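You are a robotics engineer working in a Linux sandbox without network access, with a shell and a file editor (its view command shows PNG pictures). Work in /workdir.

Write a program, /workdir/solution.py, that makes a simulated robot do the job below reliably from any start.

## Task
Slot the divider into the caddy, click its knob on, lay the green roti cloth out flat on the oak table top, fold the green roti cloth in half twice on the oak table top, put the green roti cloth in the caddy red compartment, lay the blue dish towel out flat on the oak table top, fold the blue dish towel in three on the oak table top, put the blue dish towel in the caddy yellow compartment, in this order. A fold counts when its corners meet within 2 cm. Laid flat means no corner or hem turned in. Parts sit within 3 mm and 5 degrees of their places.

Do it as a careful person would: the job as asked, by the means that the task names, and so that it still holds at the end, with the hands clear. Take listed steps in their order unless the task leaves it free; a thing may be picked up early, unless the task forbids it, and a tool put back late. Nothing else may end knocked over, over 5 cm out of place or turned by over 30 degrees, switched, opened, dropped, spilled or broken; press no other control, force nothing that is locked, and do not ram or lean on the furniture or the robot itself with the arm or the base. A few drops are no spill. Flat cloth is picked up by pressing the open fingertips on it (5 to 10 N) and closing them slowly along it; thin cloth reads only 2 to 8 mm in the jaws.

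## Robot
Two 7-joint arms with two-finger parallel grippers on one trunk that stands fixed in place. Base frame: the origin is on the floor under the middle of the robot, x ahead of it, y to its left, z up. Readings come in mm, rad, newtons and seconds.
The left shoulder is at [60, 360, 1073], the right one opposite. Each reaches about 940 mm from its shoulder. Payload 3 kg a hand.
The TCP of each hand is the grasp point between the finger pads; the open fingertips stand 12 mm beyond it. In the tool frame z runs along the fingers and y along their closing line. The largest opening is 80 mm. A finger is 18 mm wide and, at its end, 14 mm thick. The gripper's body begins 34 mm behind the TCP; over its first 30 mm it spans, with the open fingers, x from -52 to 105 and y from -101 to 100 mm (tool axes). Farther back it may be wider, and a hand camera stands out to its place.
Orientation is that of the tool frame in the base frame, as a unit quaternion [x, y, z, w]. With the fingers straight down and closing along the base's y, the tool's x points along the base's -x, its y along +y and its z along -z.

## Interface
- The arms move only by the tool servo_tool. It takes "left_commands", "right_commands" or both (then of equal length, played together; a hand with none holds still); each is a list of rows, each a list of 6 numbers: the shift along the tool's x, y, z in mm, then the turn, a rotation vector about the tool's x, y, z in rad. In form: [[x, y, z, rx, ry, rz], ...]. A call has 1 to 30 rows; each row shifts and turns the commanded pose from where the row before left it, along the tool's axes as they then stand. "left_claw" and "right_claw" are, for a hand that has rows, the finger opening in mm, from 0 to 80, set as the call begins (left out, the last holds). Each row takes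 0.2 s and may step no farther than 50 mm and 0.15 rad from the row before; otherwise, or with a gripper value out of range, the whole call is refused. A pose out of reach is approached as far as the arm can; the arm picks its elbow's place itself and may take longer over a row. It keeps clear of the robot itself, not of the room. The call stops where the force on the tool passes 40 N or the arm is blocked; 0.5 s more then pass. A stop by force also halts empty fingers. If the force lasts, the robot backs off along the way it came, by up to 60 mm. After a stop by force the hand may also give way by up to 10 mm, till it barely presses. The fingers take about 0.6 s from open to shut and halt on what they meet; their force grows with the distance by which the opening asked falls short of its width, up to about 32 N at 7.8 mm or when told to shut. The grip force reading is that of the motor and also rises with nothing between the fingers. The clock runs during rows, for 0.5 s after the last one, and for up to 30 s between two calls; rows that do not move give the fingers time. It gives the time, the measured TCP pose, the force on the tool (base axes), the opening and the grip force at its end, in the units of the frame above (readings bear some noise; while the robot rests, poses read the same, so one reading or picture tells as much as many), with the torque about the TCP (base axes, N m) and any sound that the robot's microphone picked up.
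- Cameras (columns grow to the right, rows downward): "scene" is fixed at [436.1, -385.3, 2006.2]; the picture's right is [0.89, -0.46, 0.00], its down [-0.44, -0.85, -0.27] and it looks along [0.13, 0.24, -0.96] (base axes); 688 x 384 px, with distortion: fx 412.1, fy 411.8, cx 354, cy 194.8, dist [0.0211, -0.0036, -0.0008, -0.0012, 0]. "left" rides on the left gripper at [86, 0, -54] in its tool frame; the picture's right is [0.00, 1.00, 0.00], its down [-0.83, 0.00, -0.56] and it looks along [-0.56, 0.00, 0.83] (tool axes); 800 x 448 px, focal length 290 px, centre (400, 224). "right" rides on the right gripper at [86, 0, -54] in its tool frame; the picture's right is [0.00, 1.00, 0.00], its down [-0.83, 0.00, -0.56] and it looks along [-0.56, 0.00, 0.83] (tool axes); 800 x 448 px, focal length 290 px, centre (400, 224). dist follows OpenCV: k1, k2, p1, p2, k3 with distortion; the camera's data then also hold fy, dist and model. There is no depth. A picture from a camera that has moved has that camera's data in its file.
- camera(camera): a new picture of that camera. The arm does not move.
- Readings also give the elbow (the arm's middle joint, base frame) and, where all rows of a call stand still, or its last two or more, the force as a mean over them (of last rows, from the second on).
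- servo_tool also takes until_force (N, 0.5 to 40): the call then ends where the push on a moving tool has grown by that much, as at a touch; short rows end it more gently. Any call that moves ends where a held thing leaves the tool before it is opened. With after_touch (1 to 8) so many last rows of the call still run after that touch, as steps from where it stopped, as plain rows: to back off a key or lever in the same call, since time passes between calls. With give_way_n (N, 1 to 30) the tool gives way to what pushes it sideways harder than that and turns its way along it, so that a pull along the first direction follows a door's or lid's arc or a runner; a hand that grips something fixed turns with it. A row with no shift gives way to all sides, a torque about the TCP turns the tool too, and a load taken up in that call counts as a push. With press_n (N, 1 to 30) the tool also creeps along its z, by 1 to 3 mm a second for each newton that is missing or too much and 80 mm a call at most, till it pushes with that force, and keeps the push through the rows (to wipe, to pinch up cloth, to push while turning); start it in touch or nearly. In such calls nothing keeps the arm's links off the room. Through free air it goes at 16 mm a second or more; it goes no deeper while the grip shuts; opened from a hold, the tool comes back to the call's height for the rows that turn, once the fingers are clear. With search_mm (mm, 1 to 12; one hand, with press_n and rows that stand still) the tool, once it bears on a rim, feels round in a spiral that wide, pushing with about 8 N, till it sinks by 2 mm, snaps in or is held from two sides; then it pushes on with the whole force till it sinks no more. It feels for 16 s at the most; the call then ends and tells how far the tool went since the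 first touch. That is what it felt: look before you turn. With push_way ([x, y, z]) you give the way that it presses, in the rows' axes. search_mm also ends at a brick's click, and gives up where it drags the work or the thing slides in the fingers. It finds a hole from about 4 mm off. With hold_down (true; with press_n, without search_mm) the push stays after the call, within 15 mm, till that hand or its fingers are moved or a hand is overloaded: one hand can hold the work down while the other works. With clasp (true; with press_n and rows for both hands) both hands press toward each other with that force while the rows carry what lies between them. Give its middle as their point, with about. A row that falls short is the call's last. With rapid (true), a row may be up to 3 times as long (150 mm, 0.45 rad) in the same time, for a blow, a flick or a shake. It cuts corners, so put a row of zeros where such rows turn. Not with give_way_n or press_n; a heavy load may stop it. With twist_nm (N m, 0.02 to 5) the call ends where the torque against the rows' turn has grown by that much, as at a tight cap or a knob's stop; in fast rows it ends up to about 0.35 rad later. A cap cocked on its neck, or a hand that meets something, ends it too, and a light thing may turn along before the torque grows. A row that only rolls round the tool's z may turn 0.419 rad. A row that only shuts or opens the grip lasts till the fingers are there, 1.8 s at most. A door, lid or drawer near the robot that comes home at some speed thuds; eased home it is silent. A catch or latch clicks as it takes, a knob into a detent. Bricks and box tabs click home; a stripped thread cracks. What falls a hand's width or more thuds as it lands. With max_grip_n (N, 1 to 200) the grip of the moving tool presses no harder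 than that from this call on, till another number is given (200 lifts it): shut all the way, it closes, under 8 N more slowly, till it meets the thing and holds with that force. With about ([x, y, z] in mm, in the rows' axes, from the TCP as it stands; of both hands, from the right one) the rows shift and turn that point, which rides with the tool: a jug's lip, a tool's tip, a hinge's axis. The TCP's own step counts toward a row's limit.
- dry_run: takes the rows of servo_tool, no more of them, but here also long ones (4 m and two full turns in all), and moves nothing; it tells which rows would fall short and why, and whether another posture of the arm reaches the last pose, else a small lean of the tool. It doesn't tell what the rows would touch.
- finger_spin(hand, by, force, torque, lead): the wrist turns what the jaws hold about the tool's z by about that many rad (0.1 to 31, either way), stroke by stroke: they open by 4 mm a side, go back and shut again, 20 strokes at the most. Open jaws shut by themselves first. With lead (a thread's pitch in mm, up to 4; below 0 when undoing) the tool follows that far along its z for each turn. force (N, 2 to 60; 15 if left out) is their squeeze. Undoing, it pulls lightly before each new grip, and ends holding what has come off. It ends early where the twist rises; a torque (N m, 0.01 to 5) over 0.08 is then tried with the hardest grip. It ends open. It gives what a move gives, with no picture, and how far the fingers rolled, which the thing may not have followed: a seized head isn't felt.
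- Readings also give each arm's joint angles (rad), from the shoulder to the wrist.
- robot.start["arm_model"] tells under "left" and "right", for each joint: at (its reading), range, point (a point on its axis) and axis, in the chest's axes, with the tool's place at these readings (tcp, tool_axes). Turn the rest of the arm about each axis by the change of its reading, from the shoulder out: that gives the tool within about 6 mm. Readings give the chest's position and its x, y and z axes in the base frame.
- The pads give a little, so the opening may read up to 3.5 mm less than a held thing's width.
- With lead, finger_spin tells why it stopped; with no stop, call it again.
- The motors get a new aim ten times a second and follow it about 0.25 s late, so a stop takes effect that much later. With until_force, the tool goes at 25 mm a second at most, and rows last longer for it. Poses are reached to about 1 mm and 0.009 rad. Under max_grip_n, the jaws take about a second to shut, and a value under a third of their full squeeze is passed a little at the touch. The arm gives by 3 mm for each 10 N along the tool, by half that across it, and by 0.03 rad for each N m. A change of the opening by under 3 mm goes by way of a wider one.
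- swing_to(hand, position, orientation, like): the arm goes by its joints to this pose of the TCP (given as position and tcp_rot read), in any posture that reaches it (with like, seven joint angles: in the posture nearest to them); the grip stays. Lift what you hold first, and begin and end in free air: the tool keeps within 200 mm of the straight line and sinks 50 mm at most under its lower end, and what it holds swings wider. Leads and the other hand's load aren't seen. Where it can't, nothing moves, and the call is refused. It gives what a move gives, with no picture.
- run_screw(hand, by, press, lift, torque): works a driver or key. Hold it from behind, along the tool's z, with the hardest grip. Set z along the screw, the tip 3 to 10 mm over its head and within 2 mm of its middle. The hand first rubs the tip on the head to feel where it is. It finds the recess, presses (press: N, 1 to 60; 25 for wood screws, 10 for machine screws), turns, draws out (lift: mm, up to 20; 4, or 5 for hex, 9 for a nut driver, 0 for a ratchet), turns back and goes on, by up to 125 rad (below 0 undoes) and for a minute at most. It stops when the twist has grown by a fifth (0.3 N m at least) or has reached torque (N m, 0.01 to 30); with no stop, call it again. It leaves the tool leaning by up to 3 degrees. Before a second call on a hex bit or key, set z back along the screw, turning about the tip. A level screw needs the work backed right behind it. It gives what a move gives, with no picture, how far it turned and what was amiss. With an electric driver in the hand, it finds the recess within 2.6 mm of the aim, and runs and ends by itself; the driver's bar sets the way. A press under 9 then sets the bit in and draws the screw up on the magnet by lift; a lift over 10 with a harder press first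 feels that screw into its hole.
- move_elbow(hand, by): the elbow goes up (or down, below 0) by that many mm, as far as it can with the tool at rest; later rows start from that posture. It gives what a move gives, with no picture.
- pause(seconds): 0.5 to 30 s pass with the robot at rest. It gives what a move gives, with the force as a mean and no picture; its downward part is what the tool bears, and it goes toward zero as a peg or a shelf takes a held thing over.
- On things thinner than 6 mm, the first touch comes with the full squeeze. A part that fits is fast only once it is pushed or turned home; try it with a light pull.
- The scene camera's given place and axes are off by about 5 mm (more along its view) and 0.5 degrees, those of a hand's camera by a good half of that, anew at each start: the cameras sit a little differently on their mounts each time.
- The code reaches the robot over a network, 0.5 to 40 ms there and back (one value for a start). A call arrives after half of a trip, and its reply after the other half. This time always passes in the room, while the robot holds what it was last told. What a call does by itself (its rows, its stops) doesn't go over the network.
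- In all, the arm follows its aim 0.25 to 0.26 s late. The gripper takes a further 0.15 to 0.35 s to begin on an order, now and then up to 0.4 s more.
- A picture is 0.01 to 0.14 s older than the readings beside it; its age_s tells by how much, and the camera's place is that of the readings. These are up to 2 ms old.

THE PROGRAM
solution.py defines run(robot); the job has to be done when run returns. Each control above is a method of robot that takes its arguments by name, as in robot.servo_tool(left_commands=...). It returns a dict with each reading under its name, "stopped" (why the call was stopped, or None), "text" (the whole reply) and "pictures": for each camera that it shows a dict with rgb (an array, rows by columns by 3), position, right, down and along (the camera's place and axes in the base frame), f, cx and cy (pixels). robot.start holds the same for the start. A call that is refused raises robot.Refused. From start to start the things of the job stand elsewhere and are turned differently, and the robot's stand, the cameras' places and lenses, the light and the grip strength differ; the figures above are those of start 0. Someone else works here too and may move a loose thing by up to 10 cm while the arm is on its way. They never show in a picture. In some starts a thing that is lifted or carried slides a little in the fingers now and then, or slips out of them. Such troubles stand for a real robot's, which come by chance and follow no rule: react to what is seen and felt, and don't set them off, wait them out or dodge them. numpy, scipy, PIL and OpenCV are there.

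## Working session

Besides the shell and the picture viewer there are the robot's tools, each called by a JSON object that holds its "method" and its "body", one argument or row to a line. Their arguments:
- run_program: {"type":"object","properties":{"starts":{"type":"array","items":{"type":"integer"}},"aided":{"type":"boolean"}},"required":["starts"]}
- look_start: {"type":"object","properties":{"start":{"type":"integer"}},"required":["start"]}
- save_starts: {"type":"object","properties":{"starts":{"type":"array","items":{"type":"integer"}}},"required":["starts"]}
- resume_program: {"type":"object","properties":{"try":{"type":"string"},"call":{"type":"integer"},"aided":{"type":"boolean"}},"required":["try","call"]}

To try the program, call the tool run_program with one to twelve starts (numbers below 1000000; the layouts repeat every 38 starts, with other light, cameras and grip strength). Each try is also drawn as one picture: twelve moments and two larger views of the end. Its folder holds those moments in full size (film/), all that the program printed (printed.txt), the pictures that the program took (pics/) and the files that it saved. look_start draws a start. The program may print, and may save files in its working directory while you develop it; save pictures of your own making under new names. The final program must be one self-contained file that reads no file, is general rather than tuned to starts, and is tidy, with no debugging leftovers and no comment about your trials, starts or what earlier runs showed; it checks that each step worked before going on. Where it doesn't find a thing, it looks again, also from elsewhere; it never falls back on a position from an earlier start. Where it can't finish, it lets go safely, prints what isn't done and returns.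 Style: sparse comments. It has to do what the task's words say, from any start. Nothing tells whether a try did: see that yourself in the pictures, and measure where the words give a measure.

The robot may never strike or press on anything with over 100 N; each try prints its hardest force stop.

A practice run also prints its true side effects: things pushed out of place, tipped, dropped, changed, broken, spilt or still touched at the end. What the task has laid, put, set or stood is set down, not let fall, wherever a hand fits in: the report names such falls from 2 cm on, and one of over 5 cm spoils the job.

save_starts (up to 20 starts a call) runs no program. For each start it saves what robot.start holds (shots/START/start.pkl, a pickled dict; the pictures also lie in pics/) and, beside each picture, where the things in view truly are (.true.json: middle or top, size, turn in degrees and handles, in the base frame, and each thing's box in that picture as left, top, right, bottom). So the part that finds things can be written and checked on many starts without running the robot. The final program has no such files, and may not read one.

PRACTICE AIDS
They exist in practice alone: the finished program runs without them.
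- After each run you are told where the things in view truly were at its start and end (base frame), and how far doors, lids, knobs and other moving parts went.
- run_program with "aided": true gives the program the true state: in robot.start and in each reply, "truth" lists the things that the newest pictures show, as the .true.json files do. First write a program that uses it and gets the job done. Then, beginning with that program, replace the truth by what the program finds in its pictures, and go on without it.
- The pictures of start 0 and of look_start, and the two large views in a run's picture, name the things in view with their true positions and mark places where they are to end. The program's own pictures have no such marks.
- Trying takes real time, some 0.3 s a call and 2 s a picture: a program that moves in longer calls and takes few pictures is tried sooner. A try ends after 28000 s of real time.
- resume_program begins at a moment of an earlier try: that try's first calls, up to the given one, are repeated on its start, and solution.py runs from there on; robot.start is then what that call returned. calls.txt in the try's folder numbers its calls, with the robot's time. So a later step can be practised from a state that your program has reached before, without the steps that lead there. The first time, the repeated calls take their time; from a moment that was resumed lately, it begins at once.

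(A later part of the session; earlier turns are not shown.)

```bash
cd /workdir; cat dev/x_pre.py dev/x_lab3.py dev/x_dbg.py dev/gv.py; for s in 301 302 307 308 306; do echo == $s; grep -E '^(no|dry|lift|stow)' runs/044_start$s/log.txt | tail -22 | cut -c1-260; done
```

```text
STEPS = ('slot the divider', 'click the knob on',
         'lay the roti cloth flat', 'fold the roti cloth', 'put the roti cloth into the red compartment',
         'lay the towel flat', 'fold the towel', 'put the towel into the yellow compartment')


def withdraw(arms):
    """Set down whatever is held, and take the hands up and away."""
    for h in HANDS:
        if GENTLY + 0.2 < arms.width(h) < 30:
            arms.play(arms.route([{h: (over(arms.aim[h][0], 12), arms.aim[h][1])}], 10), until_force=4)
            arms.hold([h], 3, claw=50)
    arms.play(arms.route([arms.rise(200)]))


def run(robot):
    global SEED
    arms = Arms(robot)
    bench, sid = Bench(arms), start_id(robot)
    SEED = (10, 8) if sid % 2 else ()
    print('seed', sum(SEED) + 22, end=' ')
    bench.survey()
    try:
        bench.slot_divider()
        k = bench.knob or bench.search(KNOB)
        if arms.radius('left', k[0]) < 850 and k[0][0] > 740:
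            print('FETCH', end=' ')
            bench.knob = None
            bench.fetch_knob(k)
        bench.click_knob()
    except Trouble as e:
        print('RIGID', e, end=' ')
        withdraw(arms)
    roti, towel = Roti(bench), Towel(bench)
    roti.trawl_across(roti.survey())
    towel.set_aside()
    for cloth, heap in ((roti, False), (towel, True)):
        try:
            cloth.put_away(heap)
        except Trouble as e:
            print('T:', e)
        if cloth.done < 3:
            return
    if arms.read['clock'] < 700:
        cloth = (roti, towel)[sid // 2 % 2]
        try:
            cloth.last = cloth.bay()
            cloth.trawl_across(cloth.survey(), 0, True)
            s = cloth.survey()
            draw(s, 'out')
            print('OUT', s.area // 1000)
        except Trouble as e:
            print('OUT T:', e)
    withdraw(arms)


import time, pickle  #dbg
LOG = open('log.txt', 'w')  #dbg
COUNT = [0]  #dbg
def log(*a):  #dbg
    print(*[np.round(x, 1).tolist() if isinstance(x, (np.ndarray, float)) else x for x in a], file=LOG, flush=True)  #dbg
def say(arms, tag):  #dbg
    r = arms.read  #dbg
    log(tag, 't', r['clock'], [l for l in r['text'].split('\n') if not l.startswith(('left_', 'right_', 'chest', 'clock')) and 'joints allow' not in l], *[(h[0], r[h + '_position'], r[h + '_ft_force'], r[h + '_width'], np.array(r[h + '_joint angles'])) for h in HANDS])  #dbg
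def snap(arms, h, tag):  #dbg
    COUNT[0] += 1  #dbg
    cv2.imwrite('c%03d_%s.png' % (COUNT[0], tag), arms.robot.camera(camera=h)['pictures'][h]['rgb'][:, :, ::-1])  #dbg
def draw(s, tag, marks=(), view=None):  #dbg
    COUNT[0] += 1  #dbg
    im = np.ascontiguousarray(np.clip(s.img[:, :, ::-1] * (190.0 / np.percentile(s.img[s.img[..., 0] > 0][:, 0], 70)), 0, 255).astype(np.uint8))  #dbg
    pt = lambda p: tuple(int(round(v)) for v in p[:2] - s.lo)  #dbg
    for k0, m in s.hems:  #dbg
        cv2.polylines(im, [np.int32((s.rim - s.lo - 3 * s.inward)[(k0 + np.arange(m)) % len(s.rim)])], False, (0, 255, 255), 1)  #dbg
    for c in s.corners:  #dbg
        cv2.circle(im, pt(c.point), int(2 + 8 * c.square), (0, 0, 255), 1)  #dbg
    for p in marks:  #dbg
        cv2.circle(im, pt(p), 4, (255, 0, 255), -1)  #dbg
    cv2.imwrite('s%03d_%s.png' % (COUNT[0], tag), np.ascontiguousarray(im.transpose(1, 0, 2)[::-1, ::-1]))  #dbg
    if getattr(s, 'dump', None):  #dbg
        pickle.dump(s.dump, open('v%03d.pkl' % COUNT[0], 'wb'))  #dbg
def dump(a, h, tag):  #dbg
    COUNT[0] += 1  #dbg
    v = a.look(h)  #dbg
    cv2.imwrite('c%03d_%s.png' % (COUNT[0], tag), v.rgb[:, :, ::-1])  #dbg
    pickle.dump({k: x for k, x in v.__dict__.items() if k != 'rgb'}, open('c%03d_%s.pkl' % (COUNT[0], tag), 'wb'))  #dbg
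LOOKS = [0]  #dbg
def keep(view, h):  #dbg
    LOOKS[0] += 1  #dbg
    log('look', LOOKS[0], h)  #dbg
    pickle.dump({k: x for k, x in view.__dict__.items() if k != 'rgb'}, open('k%03d_%s.pkl' % (LOOKS[0], h), 'wb'))  #dbg
def truth(a, tag, pose):  #dbg
    for t in getattr(a, 'truth', None) or []:  #dbg
        if t['name'] in ('caddy divider', 'divider knob', 'linen caddy', 'divider holder'): log('   true', tag, t['name'], t['centre'], t['yaw'], t['tilt'], t['foot_top_z'])  #dbg
    if pose: log('   mine', tag, pose[0], yaw_of(pose[1] @ DOWN) * 57.3)  #dbg
def wide_spy(F, tag):  #dbg
    a = F.arms  #dbg
    for h in HANDS:  #dbg
        v = a.look(h); COUNT[0] += 1; p, R = a.pose(h)  #dbg
        X, Y = np.meshgrid(np.arange(-140, 140, 0.5), np.arange(40, -60, -0.5))  #dbg
        P = at(p, TOP + 2) + X[..., None] * unit(at(R[:, 1], 0)) + Y[..., None] * unit(at(R[:, 0], 0))  #dbg
        im = cv2.remap(v.rgb, v.project(P).astype(np.float32), None, cv2.INTER_LINEAR)[:, :, ::-1]  #dbg
        im = np.clip(im * (210 / np.percentile(im, 98)), 0, 255).astype(np.uint8)  #dbg
        for x in range(-130, 131, 10): cv2.line(im, (int((x + 140) * 2), 15), (int((x + 140) * 2), 25 if x % 50 else 40), (0, 0, 255), 1)  #dbg
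        cv2.imwrite('w%03d_%s_%s.png' % (COUNT[0], tag, h[0]), im)  #dbg
def closeups(F, q, tag, outs=None):  #dbg
    a = F.arms  #dbg
    if not CLOSE or tag in ('in', 'half'): return  #dbg
    ks = [np.argmin(q @ sum(outs))] if tag == 'quarter' else [0, 3] if 0 else []  #dbg
    for k in ks:  #dbg
        d = unit(unit(q[(k + 1) % 4] - q[k]) + unit(q[k - 1] - q[k]))  #dbg
        pose = a.stretched('left', over(q[k] + 5 * d, 26), tool(heading(d)))  #dbg
        up = {'left': (pose[0] + 70 * UP, pose[1])}  #dbg
        if abs(a.roll('left', *pose)) < 2.7 and a.can(up, {'left': pose}):  #dbg
            a.move(a.rise(90), up, {'left': pose}, claw=80)  #dbg
            COUNT[0] += 1; v = a.look('left')  #dbg
            im = np.ascontiguousarray(v.rgb[:, :, ::-1]); im = np.clip(im * (210 / np.percentile(im, 98)), 0, 255).astype(np.uint8)  #dbg
            ring = np.int32(v.project(np.array([at(q[k] + 20 * way(t), TOP + 2) for t in np.arange(0, 6.28, 0.15)])))  #dbg
            for u in ring: cv2.circle(im, tuple(map(int, u)), 0, (0, 0, 255), 1)  #dbg
            cv2.imwrite('c%03d_%s.png' % (COUNT[0], tag), im[::-1, ::-1])  #dbg
CLOSE = True  #dbg
def spy(F, tag):  #dbg
    for h in HANDS:  #dbg
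        COUNT[0] += 1; im = F.arms.look(h).rgb[::-1, ::-1, ::-1]  #dbg
        cv2.imwrite('p%03d_%s_%s.png' % (COUNT[0], tag, h[0]), np.clip(im * (210 / np.percentile(im, 98)), 0, 255).astype(np.uint8))  #dbg
def watch(F, h, down):  #dbg
    a = F.arms  #dbg
    for part in (down[:2], down[2:4], down[4:]):  #dbg
        a.move(*[{h: pose} for pose in part], step=22)  #dbg
        COUNT[0] += 1; im = a.look(h).rgb[::-1, ::-1, ::-1]  #dbg
        cv2.imwrite('q%03d_stow.png' % COUNT[0], np.clip(im * (210 / np.percentile(im, 98)), 0, 255).astype(np.uint8))  #dbg
def peep(a, h):  #dbg
    COUNT[0] += 1; im = a.look(h).rgb[::-1, ::-1, ::-1]  #dbg
    cv2.imwrite('q%03d_stow.png' % COUNT[0], np.clip(im * (210 / np.percentile(im, 98)), 0, 255).astype(np.uint8))  #dbg
def jaws(F, hands):  #dbg
    for h in hands:  #dbg
        COUNT[0] += 1; im = F.arms.look(h).rgb[::-1, ::-1, ::-1]  #dbg
        cv2.imwrite('j%03d_jaws_%s.png' % (COUNT[0], h[0]), np.clip(im * (210 / np.percentile(im, 98)), 0, 255).astype(np.uint8)[:280, 290:510])  #dbg
import sys,glob,cv2,numpy as np
# gv.py out pattern runs... : one row per run of the debug pictures whose names match
import re
S=int(sys.argv[2]); rows=[]
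for r in sys.argv[4:]:
  for d in sorted(glob.glob(f'/workdir/runs/{r}*')):
    ims=[]; ws=[]
    for f in sorted(glob.glob(d+'/[cswpqj][0-9]*.png'),key=lambda f:f.split('/')[-1][1:4]):
        n=f.split('/')[-1]
        if not re.search(sys.argv[3],n): continue
        im=cv2.imread(f)
        if n[0]=='w':
            ws.append(im)
            if len(ws)<2: continue
            im=np.vstack(ws); ws=[]
        elif n[0]=='s':
            m=((im[...,0]==0)&(im[...,1]==255)&(im[...,2]==255))|((im[...,0]==0)&(im[...,1]==0)&(im[...,2]==255))
            ys,xs=np.nonzero(m)
            if len(xs): c=((xs.min()+xs.max())/2,(ys.min()+ys.max())/2); k=int(max(np.ptp(xs),np.ptp(ys),130)+50); im=cv2.getRectSubPix(cv2.copyMakeBorder(im,200,200,200,200,0),(k,k),(c[0]+200,c[1]+200))
        elif n[0]=='q': im=im[:,100:700]
        elif n[0]=='j': pass
        elif n[0]=='p': im=im[0:448,176:624]
        else: im=im[10:230,290:510]
        sc=S/im.shape[0]; im=cv2.resize(im,(int(im.shape[1]*sc),S),interpolation=cv2.INTER_AREA if sc<1 else cv2.INTER_CUBIC)
        cv2.putText(im,d.split('start')[1]+' '+n[1:-4],(3,S-5),0,0.42,(0,255,255),1); ims.append(im)
    row=[]
    for im in ims:
        if sum(i.shape[1] for i in row)+im.shape[1]>2000: rows.append(np.hstack(row)); row=[]
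        row.append(im)
    if row: rows.append(np.hstack(row))
if len(sys.argv[1].split(':'))>1:
    out=[]; 
    for r in rows:
        if out and out[-1].shape[1]+r.shape[1]+6<=2000: out[-1]=np.hstack([out[-1],r[:,:6]*0,r])
        else: out.append(r)
    rows=out
W=max(r.shape[1] for r in rows)
cv2.imwrite('/workdir/view/'+sys.argv[1].split(':')[0]+'.png',np.vstack([cv2.copyMakeBorder(r,0,2,0,W-r.shape[1],0) for r in rows]))
== 301
lifted t 25.1 [] ('l', [500.5, 439.1, 979.8], [-0.3, 0.2, -0.4], 80.0, array([-0.452, -0.176,  0.276,  2.52 ,  0.07 ,  0.789, -1.131])) ('r', [810.3, -223.2, 803.4], [-1.0, 0.2, -1.4], 7.5, array([ 0.096,  1.037,  0.129,  1.15 , -0.138,  0.962, -1.08 ]))
lifted t 69.9 [] ('l', [498.3, 437.5, 978.7], [-0.1, -0.5, 0.3], 80.0, array([-0.454, -0.18 ,  0.278,  2.527,  0.08 ,  0.787, -1.134])) ('r', [693.5, 33.1, 778.9], [-0.4, -0.5, -0.1], 23.8, array([ 0.476,  1.014,  0.112,  1.262, -0.127,  0.876,  0.065]))
lift [705.8, 163.8] 74.6 247.0 0 0 -0.5
lift [556.8, 147.0] 100.6 116.0 0 0 0
stow 120 0.4 -1 1
lift [553.0, 273.4] 63.8 220.8 0 0 0
no True False
no True False
no True False
no True False
no True False
no True False
no True False
no True False
no True False
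no True False
no True False
no True False
no True False
no True False
no True False
== 302
lifted t 25.7 [] ('l', [500.0, 439.5, 980.3], [0.7, -0.7, 1.1], 80.4, array([-0.452, -0.175,  0.274,  2.519,  0.068,  0.794, -1.129])) ('r', [829.2, -334.0, 803.4], [0.4, 0.5, -0.7], 7.6, array([-0.117,  1.08 ,  0.244,  1.091, -0.257,  0.997, -1.873]))
lifted t 64.6 [] ('l', [500.0, 440.3, 979.0], [-0.2, 0.3, 0.1], 80.4, array([-0.456, -0.175,  0.276,  2.52 ,  0.066,  0.789, -1.134])) ('r', [819.0, -54.8, 778.4], [0.5, 0.0, -0.2], 24.0, array([ 0.34 ,  1.18 ,  0.07 ,  1.023, -0.096,  0.696,  0.038]))
lift [719.0, 83.5] 82.1 244.9 0 0 -0.5
lift [567.3, 124.0] 103.1 116.0 0 0 0
stow 120 0.4 -1 1
lift [543.8, 124.2] 80.8 220.5 0 0 0
no True False
no True False
no True False
no True False
no True False
no True False
no True False
no True False
no True False
no True False
no True False
no True False
no True False
no True False
no True False
== 307
lifted t 24.9 [] ('l', [499.5, 442.8, 981.7], [-0.7, 0.3, -0.1], 80.0, array([-0.682, -0.194,  0.496,  2.515,  0.133,  0.806, -1.192])) ('r', [825.1, -290.9, 802.3], [0.3, 0.8, -1.9], 8.0, array([-0.038,  1.075,  0.206,  1.096, -0.215,  0.995, -1.417]))
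lifted t 81.5 [] ('l', [499.1, 439.7, 980.0], [-1.1, 0.4, -0.8], 80.0, array([-0.663, -0.194,  0.485,  2.519,  0.129,  0.801, -1.178])) ('r', [866.4, -174.7, 776.2], [0.5, -0.1, -0.7], 24.3, array([-0.059,  1.25 ,  0.464,  1.038, -0.665,  0.628, -2.854]))
lift [713.6, 91.6] 82.5 239.2 0 0 -0.5
lift [556.2, 106.1] 100.1 116.0 0 0 0
stow 120 0.4 -1 1
lift [536.6, 115.0] 82.0 221.2 0 0 0
no True False
no True False
no True False
no True False
no True False
no True False
no True False
no True False
no True False
no True False
no True False
no True False
no True False
no True False
no True False
== 308
lift [722.0, 144.6] 81.5 245.7 0 0 -0.5
lift [544.2, 128.9] 97.9 116.0 0 0 0
stow 120 0.4 -1 1
dry left hand would fall short: row 8, 10, 11 (row 8: the arm would meet the other arm; short by 31.0 mm and 0.052 rad; another posture of the arm reaches the last pose)
dry left hand would fall short: row 8, 11, 12 (row 8: the arm would meet the other arm; short by 10.0 mm and 0.017 rad; another posture of the arm reaches the last pose)
dry left hand would fall short: row 5 (row 5: the arm would meet the other arm; short by 11.0 mm and 0.017 rad; another posture of the arm reaches the last pose)
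lift [532.0, 230.6] 70.3 221.5 0 0 0
no True False
no True False
no True False
no True False
no True False
no True False
no True False
no True False
no True False
no True False
no True False
no True False
no True False
no True False
no True False
== 306
lifted t 32.7 [] ('l', [499.2, 438.0, 978.9], [-0.4, -0.1, -0.3], 79.9, array([-0.503, -0.18 ,  0.328,  2.524,  0.08 ,  0.791, -1.138])) ('r', [734.1, -348.3, 802.5], [-0.4, 0.1, -1.1], 7.7, array([-0.206,  0.766,  0.25 ,  1.684, -0.265,  0.726, -1.354]))
lifted t 80.5 [] ('l', [502.9, 438.4, 982.0], [0.0, 0.5, -0.2], 79.9, array([-0.483, -0.173,  0.309,  2.51 ,  0.073,  0.799, -1.134])) ('r', [764.6, -159.9, 778.2], [0.4, -1.7, -1.2], 24.2, array([ 0.178,  0.972,  0.131,  1.346, -0.15 ,  0.838,  0.075]))
lift [717.1, 84.9] 85.0 241.3 0 0 -0.5
lift [581.5, 102.0] 104.6 116.4 0 0 0
stow 120 0.4 -1 1
lift [541.8, 155.4] 70.2 219.4 0 0 0
lift [653.0, 108.7] 70.3 213.2 0 0 [0.4, 0.4]
```

```bash
cd /workdir; cat dev/p1_solid.py; cat dev/p2_rigid.py
```

```text
HALF, RIM, WALL, FLOOR, SLOT = vec(155, 190), 48.7, 8.0, 5.5, 8.0
BOARD = vec(146, 4, 25)
ON_PEG = FLOOR + 2 * BOARD[2] + 12.5
TABLE = vec(350, 560)


def cuboid(half):
    return np.array([[x, y, z] for x in (-1, 1) for y in (-1, 1) for z in (-1, 1)]) * half


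def lathe(*profile):
    return np.array([at(r * way(a), z) for r, z in profile for a in np.arange(0, 6.28, math.pi / 16)])


def nudged(pose, shift, twist):
    return pose[0] + shift, Rot.from_rotvec(twist).as_matrix() @ pose[1]


def carried(pose, local):
    return pose[0] + pose[1] @ local[0], pose[1] @ local[1]


def inverse(pose):
    return -pose[1].T @ pose[0], pose[1].T


class Caddy:
    """The caddy's white lines: both edges of its rim and of the strip under the slot."""
    channel, pitch = 2, 6.0

    def edges(self, view, pose):
        for inset, dark in ((0, 3), (WALL, -3)):
            for out in (vec(1, 0), vec(0, 1), vec(-1, 0), vec(0, -1)):
                middle, half = out * (HALF - inset), perp(out) * (HALF - 14)
                yield at(middle - half, RIM), at(middle + half, RIM), at(middle + dark * out, RIM)
        for side in (-1, 1):
            yield vec(-130, SLOT + 5 * side, FLOOR), vec(130, SLOT + 5 * side, FLOOR), vec(0, SLOT + 8 * side, FLOOR)


class Solid:
    """A thing made of convex pieces, known by its dark silhouette in one colour channel."""

    def __init__(self, channel, pitch, *pieces):
        self.channel, self.pitch, self.pieces = channel, pitch, pieces

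    def edges(self, view, pose):
        image = lambda P: view.project(pose[0] + P @ pose[1].T).astype(np.float32)
        for piece in self.pieces:
            hull = piece[cv2.convexHull(image(piece), returnPoints=False).ravel()]
            others = [cv2.convexHull(image(other)) for other in self.pieces if other is not piece]
            for a, b in zip(hull, np.roll(hull, -1, 0)):
                if all(cv2.pointPolygonTest(other, image((a + b) / 2).tolist(), True) < -1 for other in others):
                    yield a, b, piece.mean(0)


CADDY = Caddy()
DIVIDER_ON_OAK, DIVIDER = Solid(1, 4.0, cuboid(BOARD)), Solid(0, 4.0, cuboid(BOARD))
KNOB = Solid(0, 2.0, lathe((9, -12.5), (9, 2)), lathe((12, 1.5), (12.8, 3), (12.8, 10.5), (11.5, 12.5)))


def match(view, shape, pose, reach):
    """Points on a shape's edges, their normals in the picture and where the picture brightens along them."""
    spots = []
    for a, b, dark in shape.edges(view, pose):
        n = math.ceil(norm(b - a) / shape.pitch)
        spots += [(a + (b - a) * t, a + (b - a) * t + unit(b - a), dark) for t in (np.arange(n) + 0.5) / n]
    spots = np.array(spots).reshape(-1, 3, 3)
    uv, on, dark = np.moveaxis(view.project(pose[0] + spots @ pose[1].T), 1, 0)
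    normal = (on - uv)[:, ::-1] * vec(-1, 1)
    normal *= np.sign(((uv - dark) * normal).sum(1, keepdims=True)) / (np.linalg.norm(normal, axis=1, keepdims=True) + 1e-9)
    t = np.arange(-reach - 1, reach + 1.01, 0.25)
    img = blur(view.rgb[..., shape.channel], 0.7)
    profile = ndimage.map_coordinates(img, np.moveaxis((uv[:, None] + t[:, None] * normal[:, None])[..., ::-1], -1, 0), order=1, mode='nearest')
    slope = ndimage.gaussian_filter1d(profile, 2, axis=1, order=1, mode='nearest') * 4
    k = 4 + np.argmax((slope * np.exp(-0.5 * (t / reach) ** 2))[:, 4:-4], 1)
    near = k[:, None] + np.arange(-4, 5)
    weight = np.take_along_axis(slope, near, 1)
    weight = np.maximum(weight - 0.6 * weight.max(1, keepdims=True), 0) + 1e-9
    rows, seen = np.arange(len(k)), view.clear(uv)
    found = seen & (slope[rows, k] > 1.5 + 0.025 * profile[rows, k])
    offset = (weight * t[near]).sum(1) / weight.sum(1)
    return spots[found, 0], normal[found], (uv + offset[:, None] * normal)[found], seen.sum()


def align(views, shape, place, spread, reaches=(10, 6, 4, 2.5)):
    """Vary place(x) till the shape's edges lie on the pictures'; gives the pose and the share of them that do."""
    x = np.zeros(len(spread))
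    for reach in reaches:
        pose = place(x)
        marks = [match(view, shape, pose, reach) for view in views]

        def misfit(x):
            p, R = place(x)
            return np.concatenate([((view.project(p + P @ R.T) - uv) * normal).sum(1) for view, (P, normal, uv, _) in zip(views, marks)])

        def cost(x):
            d = misfit(x) * 6 / reach
            return np.r_[np.sign(d) * np.sqrt(np.log1p(d * d)) * reach / 6, 0.5 * x / spread]
        x = optimize.least_squares(cost, x, x_scale=spread, max_nfev=15).x
    hits = (np.abs(misfit(x)) < 1.2).sum()
    return place(x), hits / max(20, sum(m[3] for m in marks))


def standing(views, shape, pose, **options):
    """Fit a thing that stands on the table."""
    return align(views, shape, lambda x: nudged(pose, at(x, 0), UP * x[2]), vec(20, 20, 0.1), **options)


def edgewise(views, shape, pose, normal, spread, **options):
    """Fit a thing that can only slide and turn in the plane with this normal."""
    level = unit(np.cross(normal, UP))
    return align(views, shape, lambda x: nudged(pose, x[0] * level + x[1] * np.cross(level, normal), x[2] * normal), spread, **options)


def tints(img):
    """The logarithms of red over blue, of red over green and of green itself."""
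    L = np.log(img.astype(np.float32) + 4)
    return blur(L[..., 0] - L[..., 2], 0.8), blur(L[..., 0] - L[..., 1], 0.8), blur(L[..., 1], 0.8)


def against_oak(img, seen):
    warm, red, light = tints(img)
    oak = seen & (warm > 0.3) & (warm < 0.85) & (red > 0.1) & (red < 0.42)
    if oak.sum() < 200:
        raise Trouble('the table is not in sight')
    oak &= warm > np.percentile(warm[oak], 85) - 0.17
    return [a - np.median(a[oak]) for a in (warm, red, light)]


def patches(mask):
    """The cells of each patch as column and row, the largest patch first."""
    labels, _ = ndimage.label(mask)
    cells = [np.argwhere(labels[box] == k + 1)[:, ::-1] + (box[1].start, box[0].start) for k, box in enumerate(ndimage.find_objects(labels))]
    return sorted(cells, key=len, reverse=True)


def spot_caddy(view, z):
    lo = vec(150, -800)
    img, seen = view.plan(lo, (1000, 300), z + FLOOR, 2)
    warm, red, _ = against_oak(img, seen)
    liners = [patches(morph(seen & m, cv2.MORPH_OPEN, 6)) for m in ((red > 0.45) & (warm - red < 0.05), (warm - red > 0.4) & (red < 0.25))]
    if not all(p and len(p[0]) > 2500 for p in liners):
        return None
    reds, yellows = (lo + 2.0 * p[0] for p in liners)
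    centre, _, slant = cv2.minAreaRect(np.vstack([reds, yellows]).astype(np.float32))
    yaw = heading(yellows.mean(0) - reds.mean(0)) - math.pi / 2
    yaw += wrap(math.radians(slant) - yaw, math.pi / 2)
    white = blur(view.plan(lo, (1000, 300), z + RIM, 2)[0][..., 2], 1)
    ridges = white - blur(white, 4)
    line = np.array([a + (b - a) * t for a, b, _ in CADDY.edges(view, None) if a[2] == RIM for t in np.linspace(0, 1, 30)])
    shifts = np.array([(x, y) for x in range(-40, 41, 2) for y in range(-40, 41, 2)]) + centre
    best = []
    for angle in yaw + np.linspace(-0.06, 0.06, 7):
        cells = (shifts[:, None] + (line @ turn(UP, angle).T)[:, :2] - lo) / 2
        score = ndimage.map_coordinates(ridges, np.moveaxis(cells[..., ::-1], -1, 0), order=1).sum(1)
        best.append((score.max(), angle, *shifts[score.argmax()]))
    _, yaw, x, y = max(best)
    return vec(x, y, z), turn(UP, yaw)


def spot_divider(view, caddy):
    lo, z = vec(250, -700), caddy[0][2] + FLOOR + BOARD[2]
    img, seen = view.plan(lo, (1150, 400), z, 1.5)
    warm, red, light = against_oak(img, seen)
    brown = seen & (red > 0.06) & (red - 0.25 * light > 0.2) & (light < -0.15)
    shade = view.hit(view.project(caddy[0] + (cuboid(at(HALF, RIM / 2)) + UP * RIM / 2) @ caddy[1].T), z)
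    brown = cv2.fillConvexPoly(brown.astype(np.uint8), cv2.convexHull(np.int32((shade[:, :2] - lo) / 1.5)), 0)
    for cells in patches(morph(morph(brown, cv2.MORPH_OPEN, 1), cv2.MORPH_CLOSE, 5))[:4]:
        centre, size, slant = cv2.minAreaRect((lo + 1.5 * cells).astype(np.float32))
        if 150 < max(size) < 420 and min(size) < 130:
            yield at(centre, z), turn(UP, math.radians(slant) + math.pi / 2 * (size[1] > size[0]))


def spot_knob(view, caddy):
    lo, z = vec(250, -700), caddy[0][2]
    img, seen = view.plan(lo, (1150, 450), z + 14, 1.5)
    warm, red, light = against_oak(img, seen)
    black = seen & ((light < -0.35) & (warm < -0.15) | (light < -1.2) & (red < 0.08)) & (warm > -1.0) & (red > -0.36)
    ring = np.array([24 * way(a) for a in np.arange(0, 6.28, 0.2)])
    for cells in patches(morph(black, cv2.MORPH_OPEN, 3)):
        around = ndimage.map_coordinates(warm, (cells.mean(0) + ring)[:, ::-1].T, order=0, cval=-1)
        if 100 < len(cells) < 900 and np.ptp(cells, axis=0).max() < 42 and (around > -0.25).mean() > 0.6:
            yield at(lo + 1.5 * cells.mean(0), z + 12.5), np.eye(3)


def spot_table(views, caddy):
    """The middle of the table: where a rectangle of its size covers the most oak."""
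    lo, votes = vec(100, -800), 0
    for view in views:
        img, seen = view.plan(lo, (1250, 750), TOP, 2)
        warm, red, _ = against_oak(img, seen)
        votes = votes + seen * (1.0 * ((abs(warm) < 0.2) & (abs(red) < 0.12)) - ((warm < -0.28) & (warm > -0.9) & (red > -0.4)))
    (x0, y0), (x1, y1) = (np.int32((caddy[0][:2] + side * (HALF + 60) - lo) / 2).clip(0) for side in (-1, 1))
    votes[y0:y1, x0:x1] = votes[y0:y1, x0:x1].clip(0)
    cover = cv2.boxFilter(votes, -1, (int(TABLE[0]), int(TABLE[1])), borderType=cv2.BORDER_CONSTANT)
    return lo + 2.0 * np.array(np.unravel_index(cover.argmax(), cover.shape))[::-1]


PARK = {'left': (vec(500, 440, 980), tool(-0.9)), 'right': (vec(480, -420, 960), tool(0.9))}
HAND = np.array([[x, y, z] for x in np.linspace(-52, 105, 13) for y in np.linspace(-100, 100, 15) for z in (-34, -64)
                 if abs(x) < 30 or abs(y) < 55])


def hand_shape(opening):
    """Points on the hand's body and on its fingers, in the tool frame."""
    fingers = [(x, side * (opening / 2 + y), z) for x in (-9, 9) for side in (-1, 1) for y, z in ((0, TIP), (14, TIP), (22, -12), (28, -30))]
    return np.vstack([HAND, fingers])


def eye(place, R):
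    """The pose that brings the hand's camera to this place."""
    return place - R @ CAMERA_AT, R


def lengthways(pose):
    return pose[1][:, 0] * np.sign(pose[1][1, 0])


class Bench:
    """The table and the caddy on it, and the fitting of the caddy's parts by the right hand."""

    def __init__(self, arms):
        self.arms = arms
        self.holder = self.knob = None
        self.views = []

    def inside(self, x, y, z):
        return self.caddy[0] + self.caddy[1] @ vec(x, y, z)

    def watch(self):
        """Where the left hand sees the slot from the side."""
        return eye(self.inside(0, 440, 185), tool(-math.pi / 2, 0.62))

    def find_caddy(self):
        a, above = self.arms, vec(440, -330)
        for elsewhere in (vec(600, -250), vec(400, -450), vec(450, -150), vec(600, -450)):
            a.move(a.rise(200), {'right': eye(at(above, TOP + 450), tool(0, -0.3)), 'left': eye(vec(480, 330, TOP + 470), tool(0, -0.35))}, claw=80)
            view = a.look('right')
            rough = spot_caddy(view, TOP)
            pose, share = align([view], CADDY, lambda x: nudged(rough, x[:3], UP * x[3]), vec(20, 20, 8, 0.1)) if rough else (None, 0)
            log('find caddy', share * 100, pose and pose[0])  #dbg
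            if share > 0.7:
                self.caddy = at(pose[0], TOP), pose[1]
                return view
            centred = rough and rough[0][:2] - vec(90, 0)
            above = centred if rough and norm(centred - above) > 30 else elsewhere
        raise Trouble('the caddy is not in sight')

    def survey(self):
        """Find the table and the caddy, and learn from the caddy how the hand cameras sit."""
        a = self.arms
        views = {'right': [self.find_caddy()], 'left': [a.look('left')]}
        for stop in ({'right': (self.inside(30, -110, 230), tool(1.57)), 'left': a.stretched('left', self.inside(0, 230, 250), tool(-1.57))},
                     {'right': (self.inside(60, 0, 240), tool(3.0, -0.15)), 'left': self.watch()}):
            a.move(stop)
            for h in HANDS:
                views[h].append(a.look(h))
        rough = self.caddy

        def place(x):
            for h, mount in zip(HANDS, (x[4:10], x[10:])):
                a.mount[h] = mount
                for view in views[h]:
                    view.remount(mount)
            return nudged(rough, x[:3], UP * x[3])
        spread = np.r_[10, 10, 0.1, 0.01, np.tile(np.repeat([0.6, 0.001], 3), 2)]
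        self.caddy, share = align(views['left'][1:] + views['right'], CADDY, place, spread, (16, 10, 6, 4, 2.5))
        log('caddy', self.caddy[0], yaw_of(self.caddy[1] @ DOWN) * 573, share * 100, *[m * np.repeat([1, 57.3], 3) for m in a.mount.values()])  #dbg
        if share < 0.7:
            raise Trouble('the views of the caddy do not agree')
        self.table = spot_table([views[h][0] for h in HANDS], self.caddy)
        self.views = views['right'] + views['left']
        self.knob = self.sighted(KNOB, self.views)

    def refit(self, view):
        """Follow the caddy, which slides easily; False if it is not where it was."""
        for reaches, needed in (((5, 3, 2.5), 0.45), ((20, 12, 7, 4, 2.5), 0.55)):
            pose, share = standing([view], CADDY, self.caddy, reaches=reaches)
            log('refit', pose[0] * 10, yaw_of(pose[1] @ DOWN) * 573, share * 100)  #dbg
            if share > needed:
                if norm(pose[0] - self.caddy[0]) > 1.2 or abs(yaw_of(pose[1] @ self.caddy[1].T @ DOWN)) > 0.008:
                    self.caddy = pose
                return True
        return False

    def side_view(self):
        """The left camera's view of the slot, with the caddy found anew if it has been moved."""
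        a = self.arms
        view = a.look('left')
        if not self.refit(view):
            a.move({'left': eye(vec(480, self.caddy[0][1] + 400, TOP + 430), tool(-math.pi / 2, 0))})
            above = a.look('left')
            rough = spot_caddy(above, self.caddy[0][2])
            self.caddy = standing([above], CADDY, rough)[0] if rough else self.caddy
            a.move({'left': self.watch()})
            view = a.look('left')
            if not self.refit(view):
                raise Trouble('the caddy is lost from sight')
        return view

    def sighted(self, shape, views):
        spot, reaches = (spot_knob, (6, 4, 2.5)) if shape is KNOB else (spot_divider, (40, 20, 10, 6, 4, 2.5))
        for view in views:
            fits = [standing([view], shape, pose, reaches=reaches) for pose in spot(view, self.caddy)]
            fits = [(pose, share) for pose, share in fits if share > 0.8 and (abs(pose[0][:2] - self.table) < TABLE).all()]
            log('sighted', *[(int(100 * s), p[0].round(1).tolist()) for p, s in fits])  #dbg
            if fits:
                return max(fits, key=lambda fit: fit[1])[0]

    def search(self, shape):
        """Look for a thing that stands on the table, from one place after another."""
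        a = self.arms
        for place in ((-20, -130, 340), (0, -300, 330), (0, 30, 300), (-200, -50, 400), (-200, -350, 400)):
            a.move(a.rise(), {'right': a.nearer('right', *eye(at(self.table, TOP) + place, tool(0, -0.2))), 'left': PARK['left']}, claw=80)
            pose = self.sighted(shape, [a.look('right')])
            if pose:
                return pose
        raise Trouble('it is not standing anywhere in sight')

    def room(self, P, hollow=False):
        """How far these points stay from the table, the wall behind it and the things on it."""
        boxes = [(self.holder, vec(110, 30, -9)), (self.knob, vec(25, 25, 13))]
        parts = [((0, 0), at(HALF, RIM + 1))]
        if hollow:
            parts = [((side * (HALF[0] - 4), 0), (8, HALF[1], RIM)) for side in (-1, 1)] + [((0, side * (HALF[1] - 4)), (HALF[0], 8, RIM)) for side in (-1, 1)]
            parts += [((0, SLOT), (HALF[0], 8, FLOOR + 2 * BOARD[2])), ((0, SLOT), (18, 18, ON_PEG + 13))]
        boxes += [((self.inside(*xy, 0), self.caddy[1]), np.array(half)) for xy, half in parts]
        gaps = [P[:, 2] - TOP + 10 * hollow, self.table[0] + TABLE[0] - 5 - P[:, 0]]
        for thing, half in boxes:
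            if thing:
                gaps.append((abs((P - thing[0]) @ thing[1]) * vec(1, 1, 0) + (P[:, 2:] - thing[0][2]) * UP - half).max(1))
        return np.min(gaps)

    def easiest(self, h, ways, opening):
        """Of grips with their costs, the cheapest that is in reach and has room on its way in."""
        best = math.inf, None
        for cost, p, R in sorted(ways, key=lambda w: w[0]):
            cost += max(0, 4 - self.arms.spare(h, p, R))
            if cost < best[0]:
                cost += max(0, 6 - min(self.room(p + (hand_shape(opening) - back * UP) @ R.T) for back in (0, 20, 40))) / 3
                best = min(best, (cost, (p, R)), key=lambda b: b[0])
        return best[1]

    def divider_grip(self, h, pose):
        along, ways = lengthways(pose), []
        for roll in np.arange(0, 0.7, 0.025):
            for pitch in (0, -0.1, 0.1, -0.2, 0.2):
                R = turn(along, -roll) @ turn(np.cross(UP, along), pitch) @ tool(heading(along))
                ways += [(5 * roll + abs(pitch) + abs(shift) / 90, pose[0] + shift * along + UP * (BOARD[2] - 10 + 6 * roll), R) for shift in range(-75, 76, 15)]
        return self.easiest(h, ways, 36)

    def knob_grip(self, h, pose):
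        p = pose[0] + UP * 9.5
        out = heading(p - self.arms.shoulder[h])
        return self.easiest(h, [(lean + abs(yaw) / 30, p, tool(out - SIDE[h] * yaw, lean, out)) for yaw in (0, -0.8, 0.8, 1.57, 2.35, math.pi)
                                for lean in (np.arange(0, 0.95, 0.05) if yaw in (0, math.pi) else [0])], 48)

    def take(self, h, shape, pose):
        """Close in on a thing, look again, grip it and ease it up; gives its pose and the hand's, or None."""
        a = self.arms
        grip, opening, width = (self.knob_grip, 48, 24.5) if shape is KNOB else (self.divider_grip, 36, 8)
        for height in (110, 60):
            p, R = grip(h, pose)
            a.move(a.rise() if height > 100 else {}, {h: (p - height * R[:, 2], R), OTHER[h]: PARK[OTHER[h]]}, claw=80)
            pose, share = standing([a.look(h)], shape, pose, reaches=(14, 8, 5, 3))
            log('close', pose[0] * 10, share * 100)  #dbg
            truth(a, 'near', pose)  #dbg
            if share < 0.5:
                return None
        p, R = grip(h, pose)
        a.move({h: (p - 55 * R[:, 2], R)}, claw=opening)
        a.move({h: (p - 36 * R[:, 2], R)})
        if not a.feel({h: (p, R)}, 6):
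            a.steer(h, (p, R), 6)
            a.hold([h], 1, claw=0)
            say(a, 'gripped')  #dbg
            hand, gripped = a.pose(h), a.width(h)
            if abs(gripped - width) < 0.2 * width:
                a.play(a.route([{h: (p - 28 * R[:, 2], R)}], 10))
                say(a, 'lifted')  #dbg
                if a.width(h) > 0.85 * gripped:
                    a.move({h: (at(p - 60 * R[:, 2], TOP + 135), R)}, step=30)
                    return pose, hand
                a.feel({h: (p, R)}, 4)
        a.hold([h], 1, claw=opening)
        a.play(a.route([{h: (p - 60 * R[:, 2], R)}]))

    def in_hand(self, shape, local, views, spread):
        """Where the held thing now sits in the right hand's frame."""
        hand = self.arms.pose('right')
        pose, share = edgewise(views, shape, carried(hand, local), hand[1][:, 1], spread, reaches=(16, 10, 6, 4, 2.5))
        found = carried(inverse(hand), pose)
        log('in hand', found[0] * 10, 'moved', (found[0] - local[0]) * 10, Rot.from_matrix(found[1] @ local[1].T).as_rotvec() * 573, share * 100)  #dbg
        truth(self.arms, 'held', pose)  #dbg
        return found if share > 0.25 else local

    def bringing(self, local, x, y, z, slant=np.eye(3)):
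        """The right hand's pose that brings the held thing to this place in the caddy."""
        return carried((self.inside(x, y, z), self.caddy[1] @ slant), inverse(local))

    def let_go(self, h, opening, lower):
        a = self.arms
        if lower and 4 < a.width(h) < 30:
            a.feel({h: (at(a.aim[h][0], TOP + 17), a.aim[h][1])}, 4)
        a.hold([h], 1, claw=opening)
        a.play(a.route([a.shifted([h], UP * 90)]))

    def sits(self, shape, height):
        """Whether the left camera sees this part level in the middle of the slot, at this height."""
        self.arms.move({'left': self.watch()})
        view = self.side_view()
        home = self.inside(0, SLOT, height), self.caddy[1]
        pose, share = align([view], shape, lambda x: nudged(home, UP * x[0], home[1][:, 1] * x[1]), vec(8, 0.1), (6, 4, 2.5))
        log('sits', (pose[0] - home[0]) * 10, pose[1][2, 0] * 573, share * 100)  #dbg
        truth(self.arms, 'seated', pose)  #dbg
        return share > 0.4 and -6 < pose[0][2] - home[0][2] < 3.5 and abs(pose[1][2, 0]) < (0.15 if shape is KNOB else 0.015)

    def insert(self, local):
        """Work the near end in between its ribs, draw it up to the wall, then work the far end in."""
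        a = self.arms
        sway = np.tile([0, 0.5, 1, 0.5, 0, -0.5, -1, -0.5], 2)

        def to(x, near, far, near_aside=0.0, far_aside=0.0):
            slant = turn(UP, (far_aside - near_aside) / (2 * BOARD[0])) @ turn(vec(0, 1, 0), (near - far) / (2 * BOARD[0]))
            return self.bringing(local, x, SLOT + (near_aside + far_aside) / 2, RIM + BOARD[2] + (near + far) / 2, slant)
        a.play(a.route([{'right': to(0, 55, 55), 'left': self.watch()}]))
        for attempt, bias in enumerate((0, 0, 4, -4, 7, -7)):
            a.play(a.route([{'right': to(0, 20, 20)}]))
            if a.width('right') < 4:
                return False
            local = self.in_hand(DIVIDER, local, [self.side_view()], vec(8, 8, 0.1))
            wide = 2.5 + 0.5 * attempt
            a.play(a.route([{'right': to(2.2, 6, 12)}, {'right': to(2.2, -2, 5)}], 6))
            a.play({'right': [to(2.2, z, 5, y, y) for z, y in zip(np.linspace(-3, -11, 16), wide * sway)]
                    + [to(x, -11, 5) for x in (2.2, 0.5, -1.2)] + [to(-1.2, -11, z) for z in (2, -1)]}, until_force=20)
            say(a, 'dipped')  #dbg
            a.play(a.route([{'right': to(-1, -12, z, 0, y)} for z, y in zip(np.linspace(-3, -12, 16), bias + (wide + 0.5) * sway)] + [{'right': to(0, -14, -14)}]), until_force=20)
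            say(a, 'level')  #dbg
            local = self.in_hand(DIVIDER, local, [self.side_view()], vec(8, 8, 0.1))
            p, R = carried(a.pose('right'), local)
            log('ends', p[2] + vec(-1, 1) * BOARD[0] * R[2, 0] - self.inside(0, 0, RIM + BOARD[2])[2])  #dbg
            if p[2] + BOARD[0] * abs(R[2, 0]) < self.inside(0, 0, RIM + BOARD[2] - 8)[2]:
                bottom = to(0, FLOOR - RIM, FLOOR - RIM)
                for newtons in (6, 10, 15):
                    a.feel({'right': (bottom[0] - 2 * UP, bottom[1])}, newtons, 5)
                    say(a, 'down')  #dbg
                    if a.pose('right')[0][2] < bottom[0][2] + 2.5:
                        return True
            print('RETRY', end=' ')  #dbg
        return False

    def slot_divider(self):
        pose = self.sighted(DIVIDER_ON_OAK, self.views)
        for _ in range(4):
            taken = self.take('right', DIVIDER_ON_OAK, pose or self.search(DIVIDER_ON_OAK))
            if taken:
                self.holder, (p, R) = taken
                along = lengthways(self.holder)
                upright = turn(along, -math.asin(R[2, 1] * np.sign(np.cross(UP, along) @ R[:, 1]))) @ R
                local = carried(inverse((p, upright)), (self.holder[0], turn(UP, heading(along))))
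                self.arms.play(self.arms.route([{'right': self.arms.nearer('right', at(self.arms.aim['right'][0], TOP + 150), upright)}]))
                self.insert((local[0] * vec(1, 0, 1), local[1]))
            self.let_go('right', 36, taken and self.arms.pose('right')[0][2] > TOP + 60)
            if taken and self.sits(DIVIDER, FLOOR + BOARD[2]):
                return
            print('AGAIN', end=' ')  #dbg
            pose = None
        raise Trouble('it would not go in')

    def push_on(self, local):
        """Bring the knob over the peg and push till it clicks."""
        a = self.arms
        for dx, dy in ((0, 0), (0, 0), (0, -2), (0, 2), (2, 0), (-2, 0), (0, -4), (0, 4), (4, 0), (-4, 0)):
            to = lambda z: self.bringing(local, dx, SLOT + dy, ON_PEG + z)
            a.play(a.route([{'right': to(30), 'left': self.watch()}]))
            if a.width('right') < 18:
                return False
            local = self.in_hand(KNOB, local, [self.side_view(), a.look('right')], vec(2, 2, 0.02))
            a.play(a.route([{'right': to(16)}], 6))
            for newtons in (6, 14):
                a.steer('right', to(-3), newtons)
                say(a, 'push')  #dbg
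                if 'snap' in a.read['text']:
                    return True
                if a.pose('right')[0][2] > to(6)[0][2]:
                    break
            print('RETRY', end=' ')  #dbg
        return False

    def fetch_knob(self, pose):
        """Set a knob that only the left hand reaches down nearer."""
        a = self.arms
        taken = self.take('left', KNOB, pose)
        if taken:
            p, R = taken[1]
            spots = [p + at(r * way(t), 0) for r in (100, 140, 180) for t in np.arange(2.6, 4.4, 0.2)]
            spot = min(spots, key=lambda q: max(a.radius('right', q), 740) + norm(q - p) / 9 - 30 * min(8, self.room(q + np.vstack([HAND @ R.T, cuboid(vec(60, 60, 5))]))))
            a.move({'left': (at(spot, TOP + 135), R)}, {'left': (spot + 20 * UP, R)}, step=30)
        self.let_go('left', 50, taken)

    def click_knob(self):
        a, pose, self.knob = self.arms, self.knob, None
        for _ in range(6):
            pose = pose or self.search(KNOB)
            if a.radius('right', pose[0]) > max(830, a.radius('left', pose[0])):
                self.fetch_knob(pose)
                pose = None
                continue
            taken = self.take('right', KNOB, pose)
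            clicked = False
            if taken:
                pose, hand = taken
                local = carried(inverse(hand), (pose[0], turn(UP, wrap(yaw_of(hand[1]), math.pi))))
                clicked = self.push_on((local[0] * vec(1, 0, 1), local[1]))
            self.let_go('right', 50, taken and not clicked)
            if taken and self.sits(KNOB, ON_PEG) or clicked:
                return
            print('AGAIN', end=' ')  #dbg
            pose = None
        raise Trouble('it would not click on')
```

```bash
cd /workdir; cat dev/t_mock3.py; for s in 301 302 303 304 305 306 307 308; do echo == $s; cat runs/044_start$s/printed.txt; done; ls runs/044_start306 | head -150 | tr '\n' ' '
```

```text
exec(open('/workdir/dev/t_opt.py').read().split("if __name__")[0])
class FS:
    area=1
    def __init__(s,q): s.q=q
    def quad(s): return s.q,np.zeros(4)
_s=M.servo_tool
def st(s,**kw):
    r=_s(s,**kw)
    for h in m.HANDS: r[h+'_ft_force']=[0,0,9]
    return r
M.servo_tool=st
for sid in (0,29,26,3,4,5):
  for col,meth in (('green','quarter'),('blue','')):
    G=setup('start%d'%sid,col); a=G.arms; m.CLOSE=False; m.draw=lambda *x:None; m.wide_spy=m.spy=m.jaws=lambda *x:None
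    W,L=m.SIZE[col]; f=G.place(L,max(W,257))
    box=lambda c,u,l,w: np.array([c+x*l/2*u+y*w/2*m.perp(u) for x,y in((-1,-1),(1,-1),(1,1),(-1,1))])
    q=box(f.centre,f.u,L,W)
    seq=[lambda:box(G.last,m.way(0.2),290,145),lambda:box(G.last,m.way(0),145,145)] if col=='green' else [lambda:box(f.point(127,0),f.u,127,253)]
    G.survey=lambda h=0: FS(seq.pop(0)())
    G.free_corner=lambda h,hem,out,side,depth=0,half=145:(hem+half*side,0)
    import io,contextlib
    try:
      with contextlib.redirect_stdout(io.StringIO()):
        st_=''
        q=getattr(G,meth)(G.halve(q)) if meth else G.fold(q); G.stow(q)
      print(sid,col,meth,G.table.round(),'ok',st_,getattr(G,'spine',np.zeros(2)).round(1),end=' | ')
    except m.Trouble as e: print(sid,col,meth,G.table.round(),e,end=' | ')
  print()
== 301
seed 22 RETRY onel onel | 32 next | 33 next | 52 next | 60 next relax | 75 d10 g13 s48 hem | 83 d5 g7 s10 w 1.9 2.2 (5 7 L290 o-27,-20 s-11) [ 293 146 295 144 d3 ] w 2.8 2.9 [ 149 150 149 145 d3 ] relax w 4.4 [ 143 150 138 144 d9 ] t471
| 29 onel | 37 next | 65 hem | 98 d10 g13 s-1 hem | 98 d11 g12 s0 MISS nextX | 96 d15 g13 s9 hemX | 98 d7 g10 s1 w 2.7 2.7 [ 133 264 137 259 d9 ] REDO it is out of reach t712
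== 302
seed 40 onel onel | 43 hem | 81 d21 g27 s8 hem | 82 d9 g7 s9 w 3.1 2.2 (3 8 L289 o12,-1 s11) [ 293 143 294 129 d7 ] BAD w 2.6 3.1 [ 155 166 155 153 d23 ] BAD relax w 3.1 [ 154 141 144 160 d16 ] BAD t359
| 44 onel MISS | 47 onel | 40 next | 54 MISS hem | 53 MISS next | 53 hem | 58 next | 58 hem | 74 hem | 85 d30 g39 s99 hem | 96 d6 g4 s8 w 2.3 2.5 [ 132 262 141 279 d13 ] BAD REDO it is out of reach t679
== 303
seed 40 onel onel | 34 skew | 53 hem | 82 d4 g3 s8 w 2.3 1.9 (3 4 L292 o-7,1 s1) relax [ 298 145 284 146 d6 ] w 2.5 3.0 [ 160 150 149 144 d5 ] relax w 4.2 [ 161 146 143 145 d4 ] t350
| 36 onel | 46 MISS skew | 45 skew | 50 hem | 94 d30 g35 s19 hem | 98 d19 g26 s1 hemX | 98 d13 g18 s0 hem | 99 d12 g17 s-3 hemX | 99 d13 g19 s-2 hem | 100 d14 g17 s-3 hemX | 99 d10 g12 s-2 hem | 99 d10 g13 s-2 TROUBLE stopped in row 14 (left hand): the held thing left the tool; the commanded pose is now the measured one T: it would not lie flat
== 304
seed 40 onel onel | 29 next | 32 next | 57 MISS next | 58 hem | 78 d8 g7 s30 hem | 81 d6 g5 s10 w 2.2 1.9 (4 6 L288 o-16,-18 s4) [ 289 139 292 148 d7 ] w 2.8 3.7 [ 161 146 147 151 d12 ] relax w 2.4 [ 152 140 150 144 d6 ] t423
| 41 onel | 41 skew | 48 next | 48 next | 52 next | 61 next | 83 d20 g19 s66 next | 47 MISS hem | 47 hem | 65 onel | 52 hem | 60 hem w 7.9 2.8 [ 100 406 106 383 d15 ] BAD REDO it is out of reach t834
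== 305
seed 22 FETCH AGAIN onel onel | 27 skew | 47 hem | 82 d4 g3 s11 w 2.5 2.0 (9 6 L280 o-18,-10 s0) [ 297 144 287 146 d8 ] w 3.1 4.2 [ 151 152 147 147 d6 ] relax w 3.3 [ 150 163 138 147 d8 ] t416
| 48 onel | 31 hem | 83 d29 g18 s67 hem | 99 d20 g24 s1 hem | 99 d16 g17 s0 hemX | 100 d12 g14 s-4 hem | 100 d12 g13 s-1 hemX | 80 hem | 98 d23 g30 s0 hem | 94 d5 g8 s21 hem | 93 d5 g7 s24 hem | 100 d11 g13 s-2 onel T: it would not lie flat
== 306
seed 22 RETRY onel onel | 34 skew | 34 skew | 36 onel | 31 skew | 54 hem | 82 d9 g9 s8 hem | 82 d8 g7 s5 w 2.2 1.9 (6 10 L286 o-18,-38 s15) [ 295 141 292 150 d6 ] w 2.5 3.5 [ 176 149 151 146 d13 ] BAD relax w 12.2 [ 174 160 147 143 d24 ] BAD t493
| 43 onel | 28 skew | 77 hem | 93 d23 g31 s12 hem | 97 d21 g30 s1 hemX | 99 d5 g6 s0 w 2.4 2.8 [ 131 260 131 256 d16 ] BAD w 4.3 2.9 [ 252 132 261 129 d15 ] BAD t749
== 307
seed 22 AGAIN onel onel | 19 next | 16 next | 37 hem relax | 78 d14 g16 s10 hem | 82 d6 g6 s7 w 2.0 2.2 (7 5 L284 o-21,-8 s-8) [ 293 146 285 140 d8 ] w 3.6 4.2 [ 154 150 144 148 d8 ] relax w 11.5 [ 154 149 136 146 d6 ] t442
| 45 onel | 48 hem | 82 d46 g12 s124 hem | 99 d5 g4 s0 w 2.7 7.0 [ 130 262 133 262 d6 ] REDO it is out of reach t579
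== 308
seed 40 relax onel onel | 36 next | 26 MISS next | 28 skew | 26 onel MISS | 27 skew | 29 skew | 31 onel | 26 next | 46 hem | 85 d6 g8 s0 w 1.7 2.0 (13 7 L291 o-37,2 s-29) [ 296 144 291 145 d7 ] w 2.3 3.5 relax [ 163 150 151 149 d8 ] w 3.5 [ 162 146 140 148 d14 ] BAD t580
| 35 onel | 34 onel | 42 skew | 70 hem | 93 d10 g9 s30 hem | 97 d7 g6 s5 next relax | 95 d11 g12 s12 hem | 99 d3 g3 s-1 w 2.4 2.1 [ 132 260 130 262 d3 ] REDO it is out of reach t847
c026_quarter.png calls.txt film film.png j012_jaws_l.png j013_jaws_r.png j019_jaws_l.png j020_jaws_r.png j027_jaws_r.png j039_jaws_l.png j040_jaws_r.png j042_jaws_l.png j043_jaws_r.png k001_right.pkl k002_left.pkl k003_left.pkl k004_right.pkl k005_left.pkl k006_right.pkl k007_right.pkl k008_right.pkl k009_right.pkl k010_left.pkl k011_left.pkl k012_left.pkl k013_left.pkl k014_left.pkl k015_right.pkl k016_right.pkl k017_left.pkl k018_right.pkl k019_left.pkl k020_left.pkl k021_left.pkl k022_left.pkl k023_left.pkl k024_left.pkl k025_left.pkl k026_left.pkl k027_left.pkl k028_left.pkl k029_left.pkl k030_left.pkl k031_right.pkl k032_left.pkl k033_left.pkl k034_right.pkl k035_left.pkl k036_right.pkl k037_left.pkl k038_left.pkl k039_right.pkl k040_left.pkl k041_right.pkl k042_left.pkl k043_right.pkl k044_left.pkl k045_right.pkl k046_left.pkl k047_left.pkl k048_right.pkl k049_right.pkl k050_right.pkl k051_left.pkl k052_left.pkl k053_left.pkl k054_left.pkl k055_left.pkl k056_right.pkl k057_left.pkl k058_left.pkl k059_left.pkl k060_left.pkl k061_right.pkl k062_left.pkl k063_left.pkl k064_left.pkl k065_left.pkl k066_right.pkl k067_left.pkl k068_right.pkl k069_left.pkl k070_right.pkl k071_left.pkl k072_right.pkl k073_left.pkl k074_right.pkl k075_right.pkl log.txt p008_ear_l.png p009_ear_r.png p023_hang_l.png p024_hang_r.png p032_ear_l.png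 p033_ear_r.png p035_ear_l.png p036_ear_r.png p044_hang_l.png p045_hang_r.png p046_down_l.png p047_down_r.png pics printed.txt s001_one.png s002_one.png s003_skew.png s004_skew.png s005_one.png s006_skew.png s007_hem.png s010_hem.png s011_flat.png s014_freel.png s015_freer.png s016_fold.png s025_fold.png s028_fold.png s029_one.png s030_skew.png s031_hem.png s034_hem.png s037_hem.png s038_flat.png s041_fold.png s048_fold.png solution.py w017_seed_l.png w018_seed_r.png w021_shut_l.png w022_shut_r.png 
```

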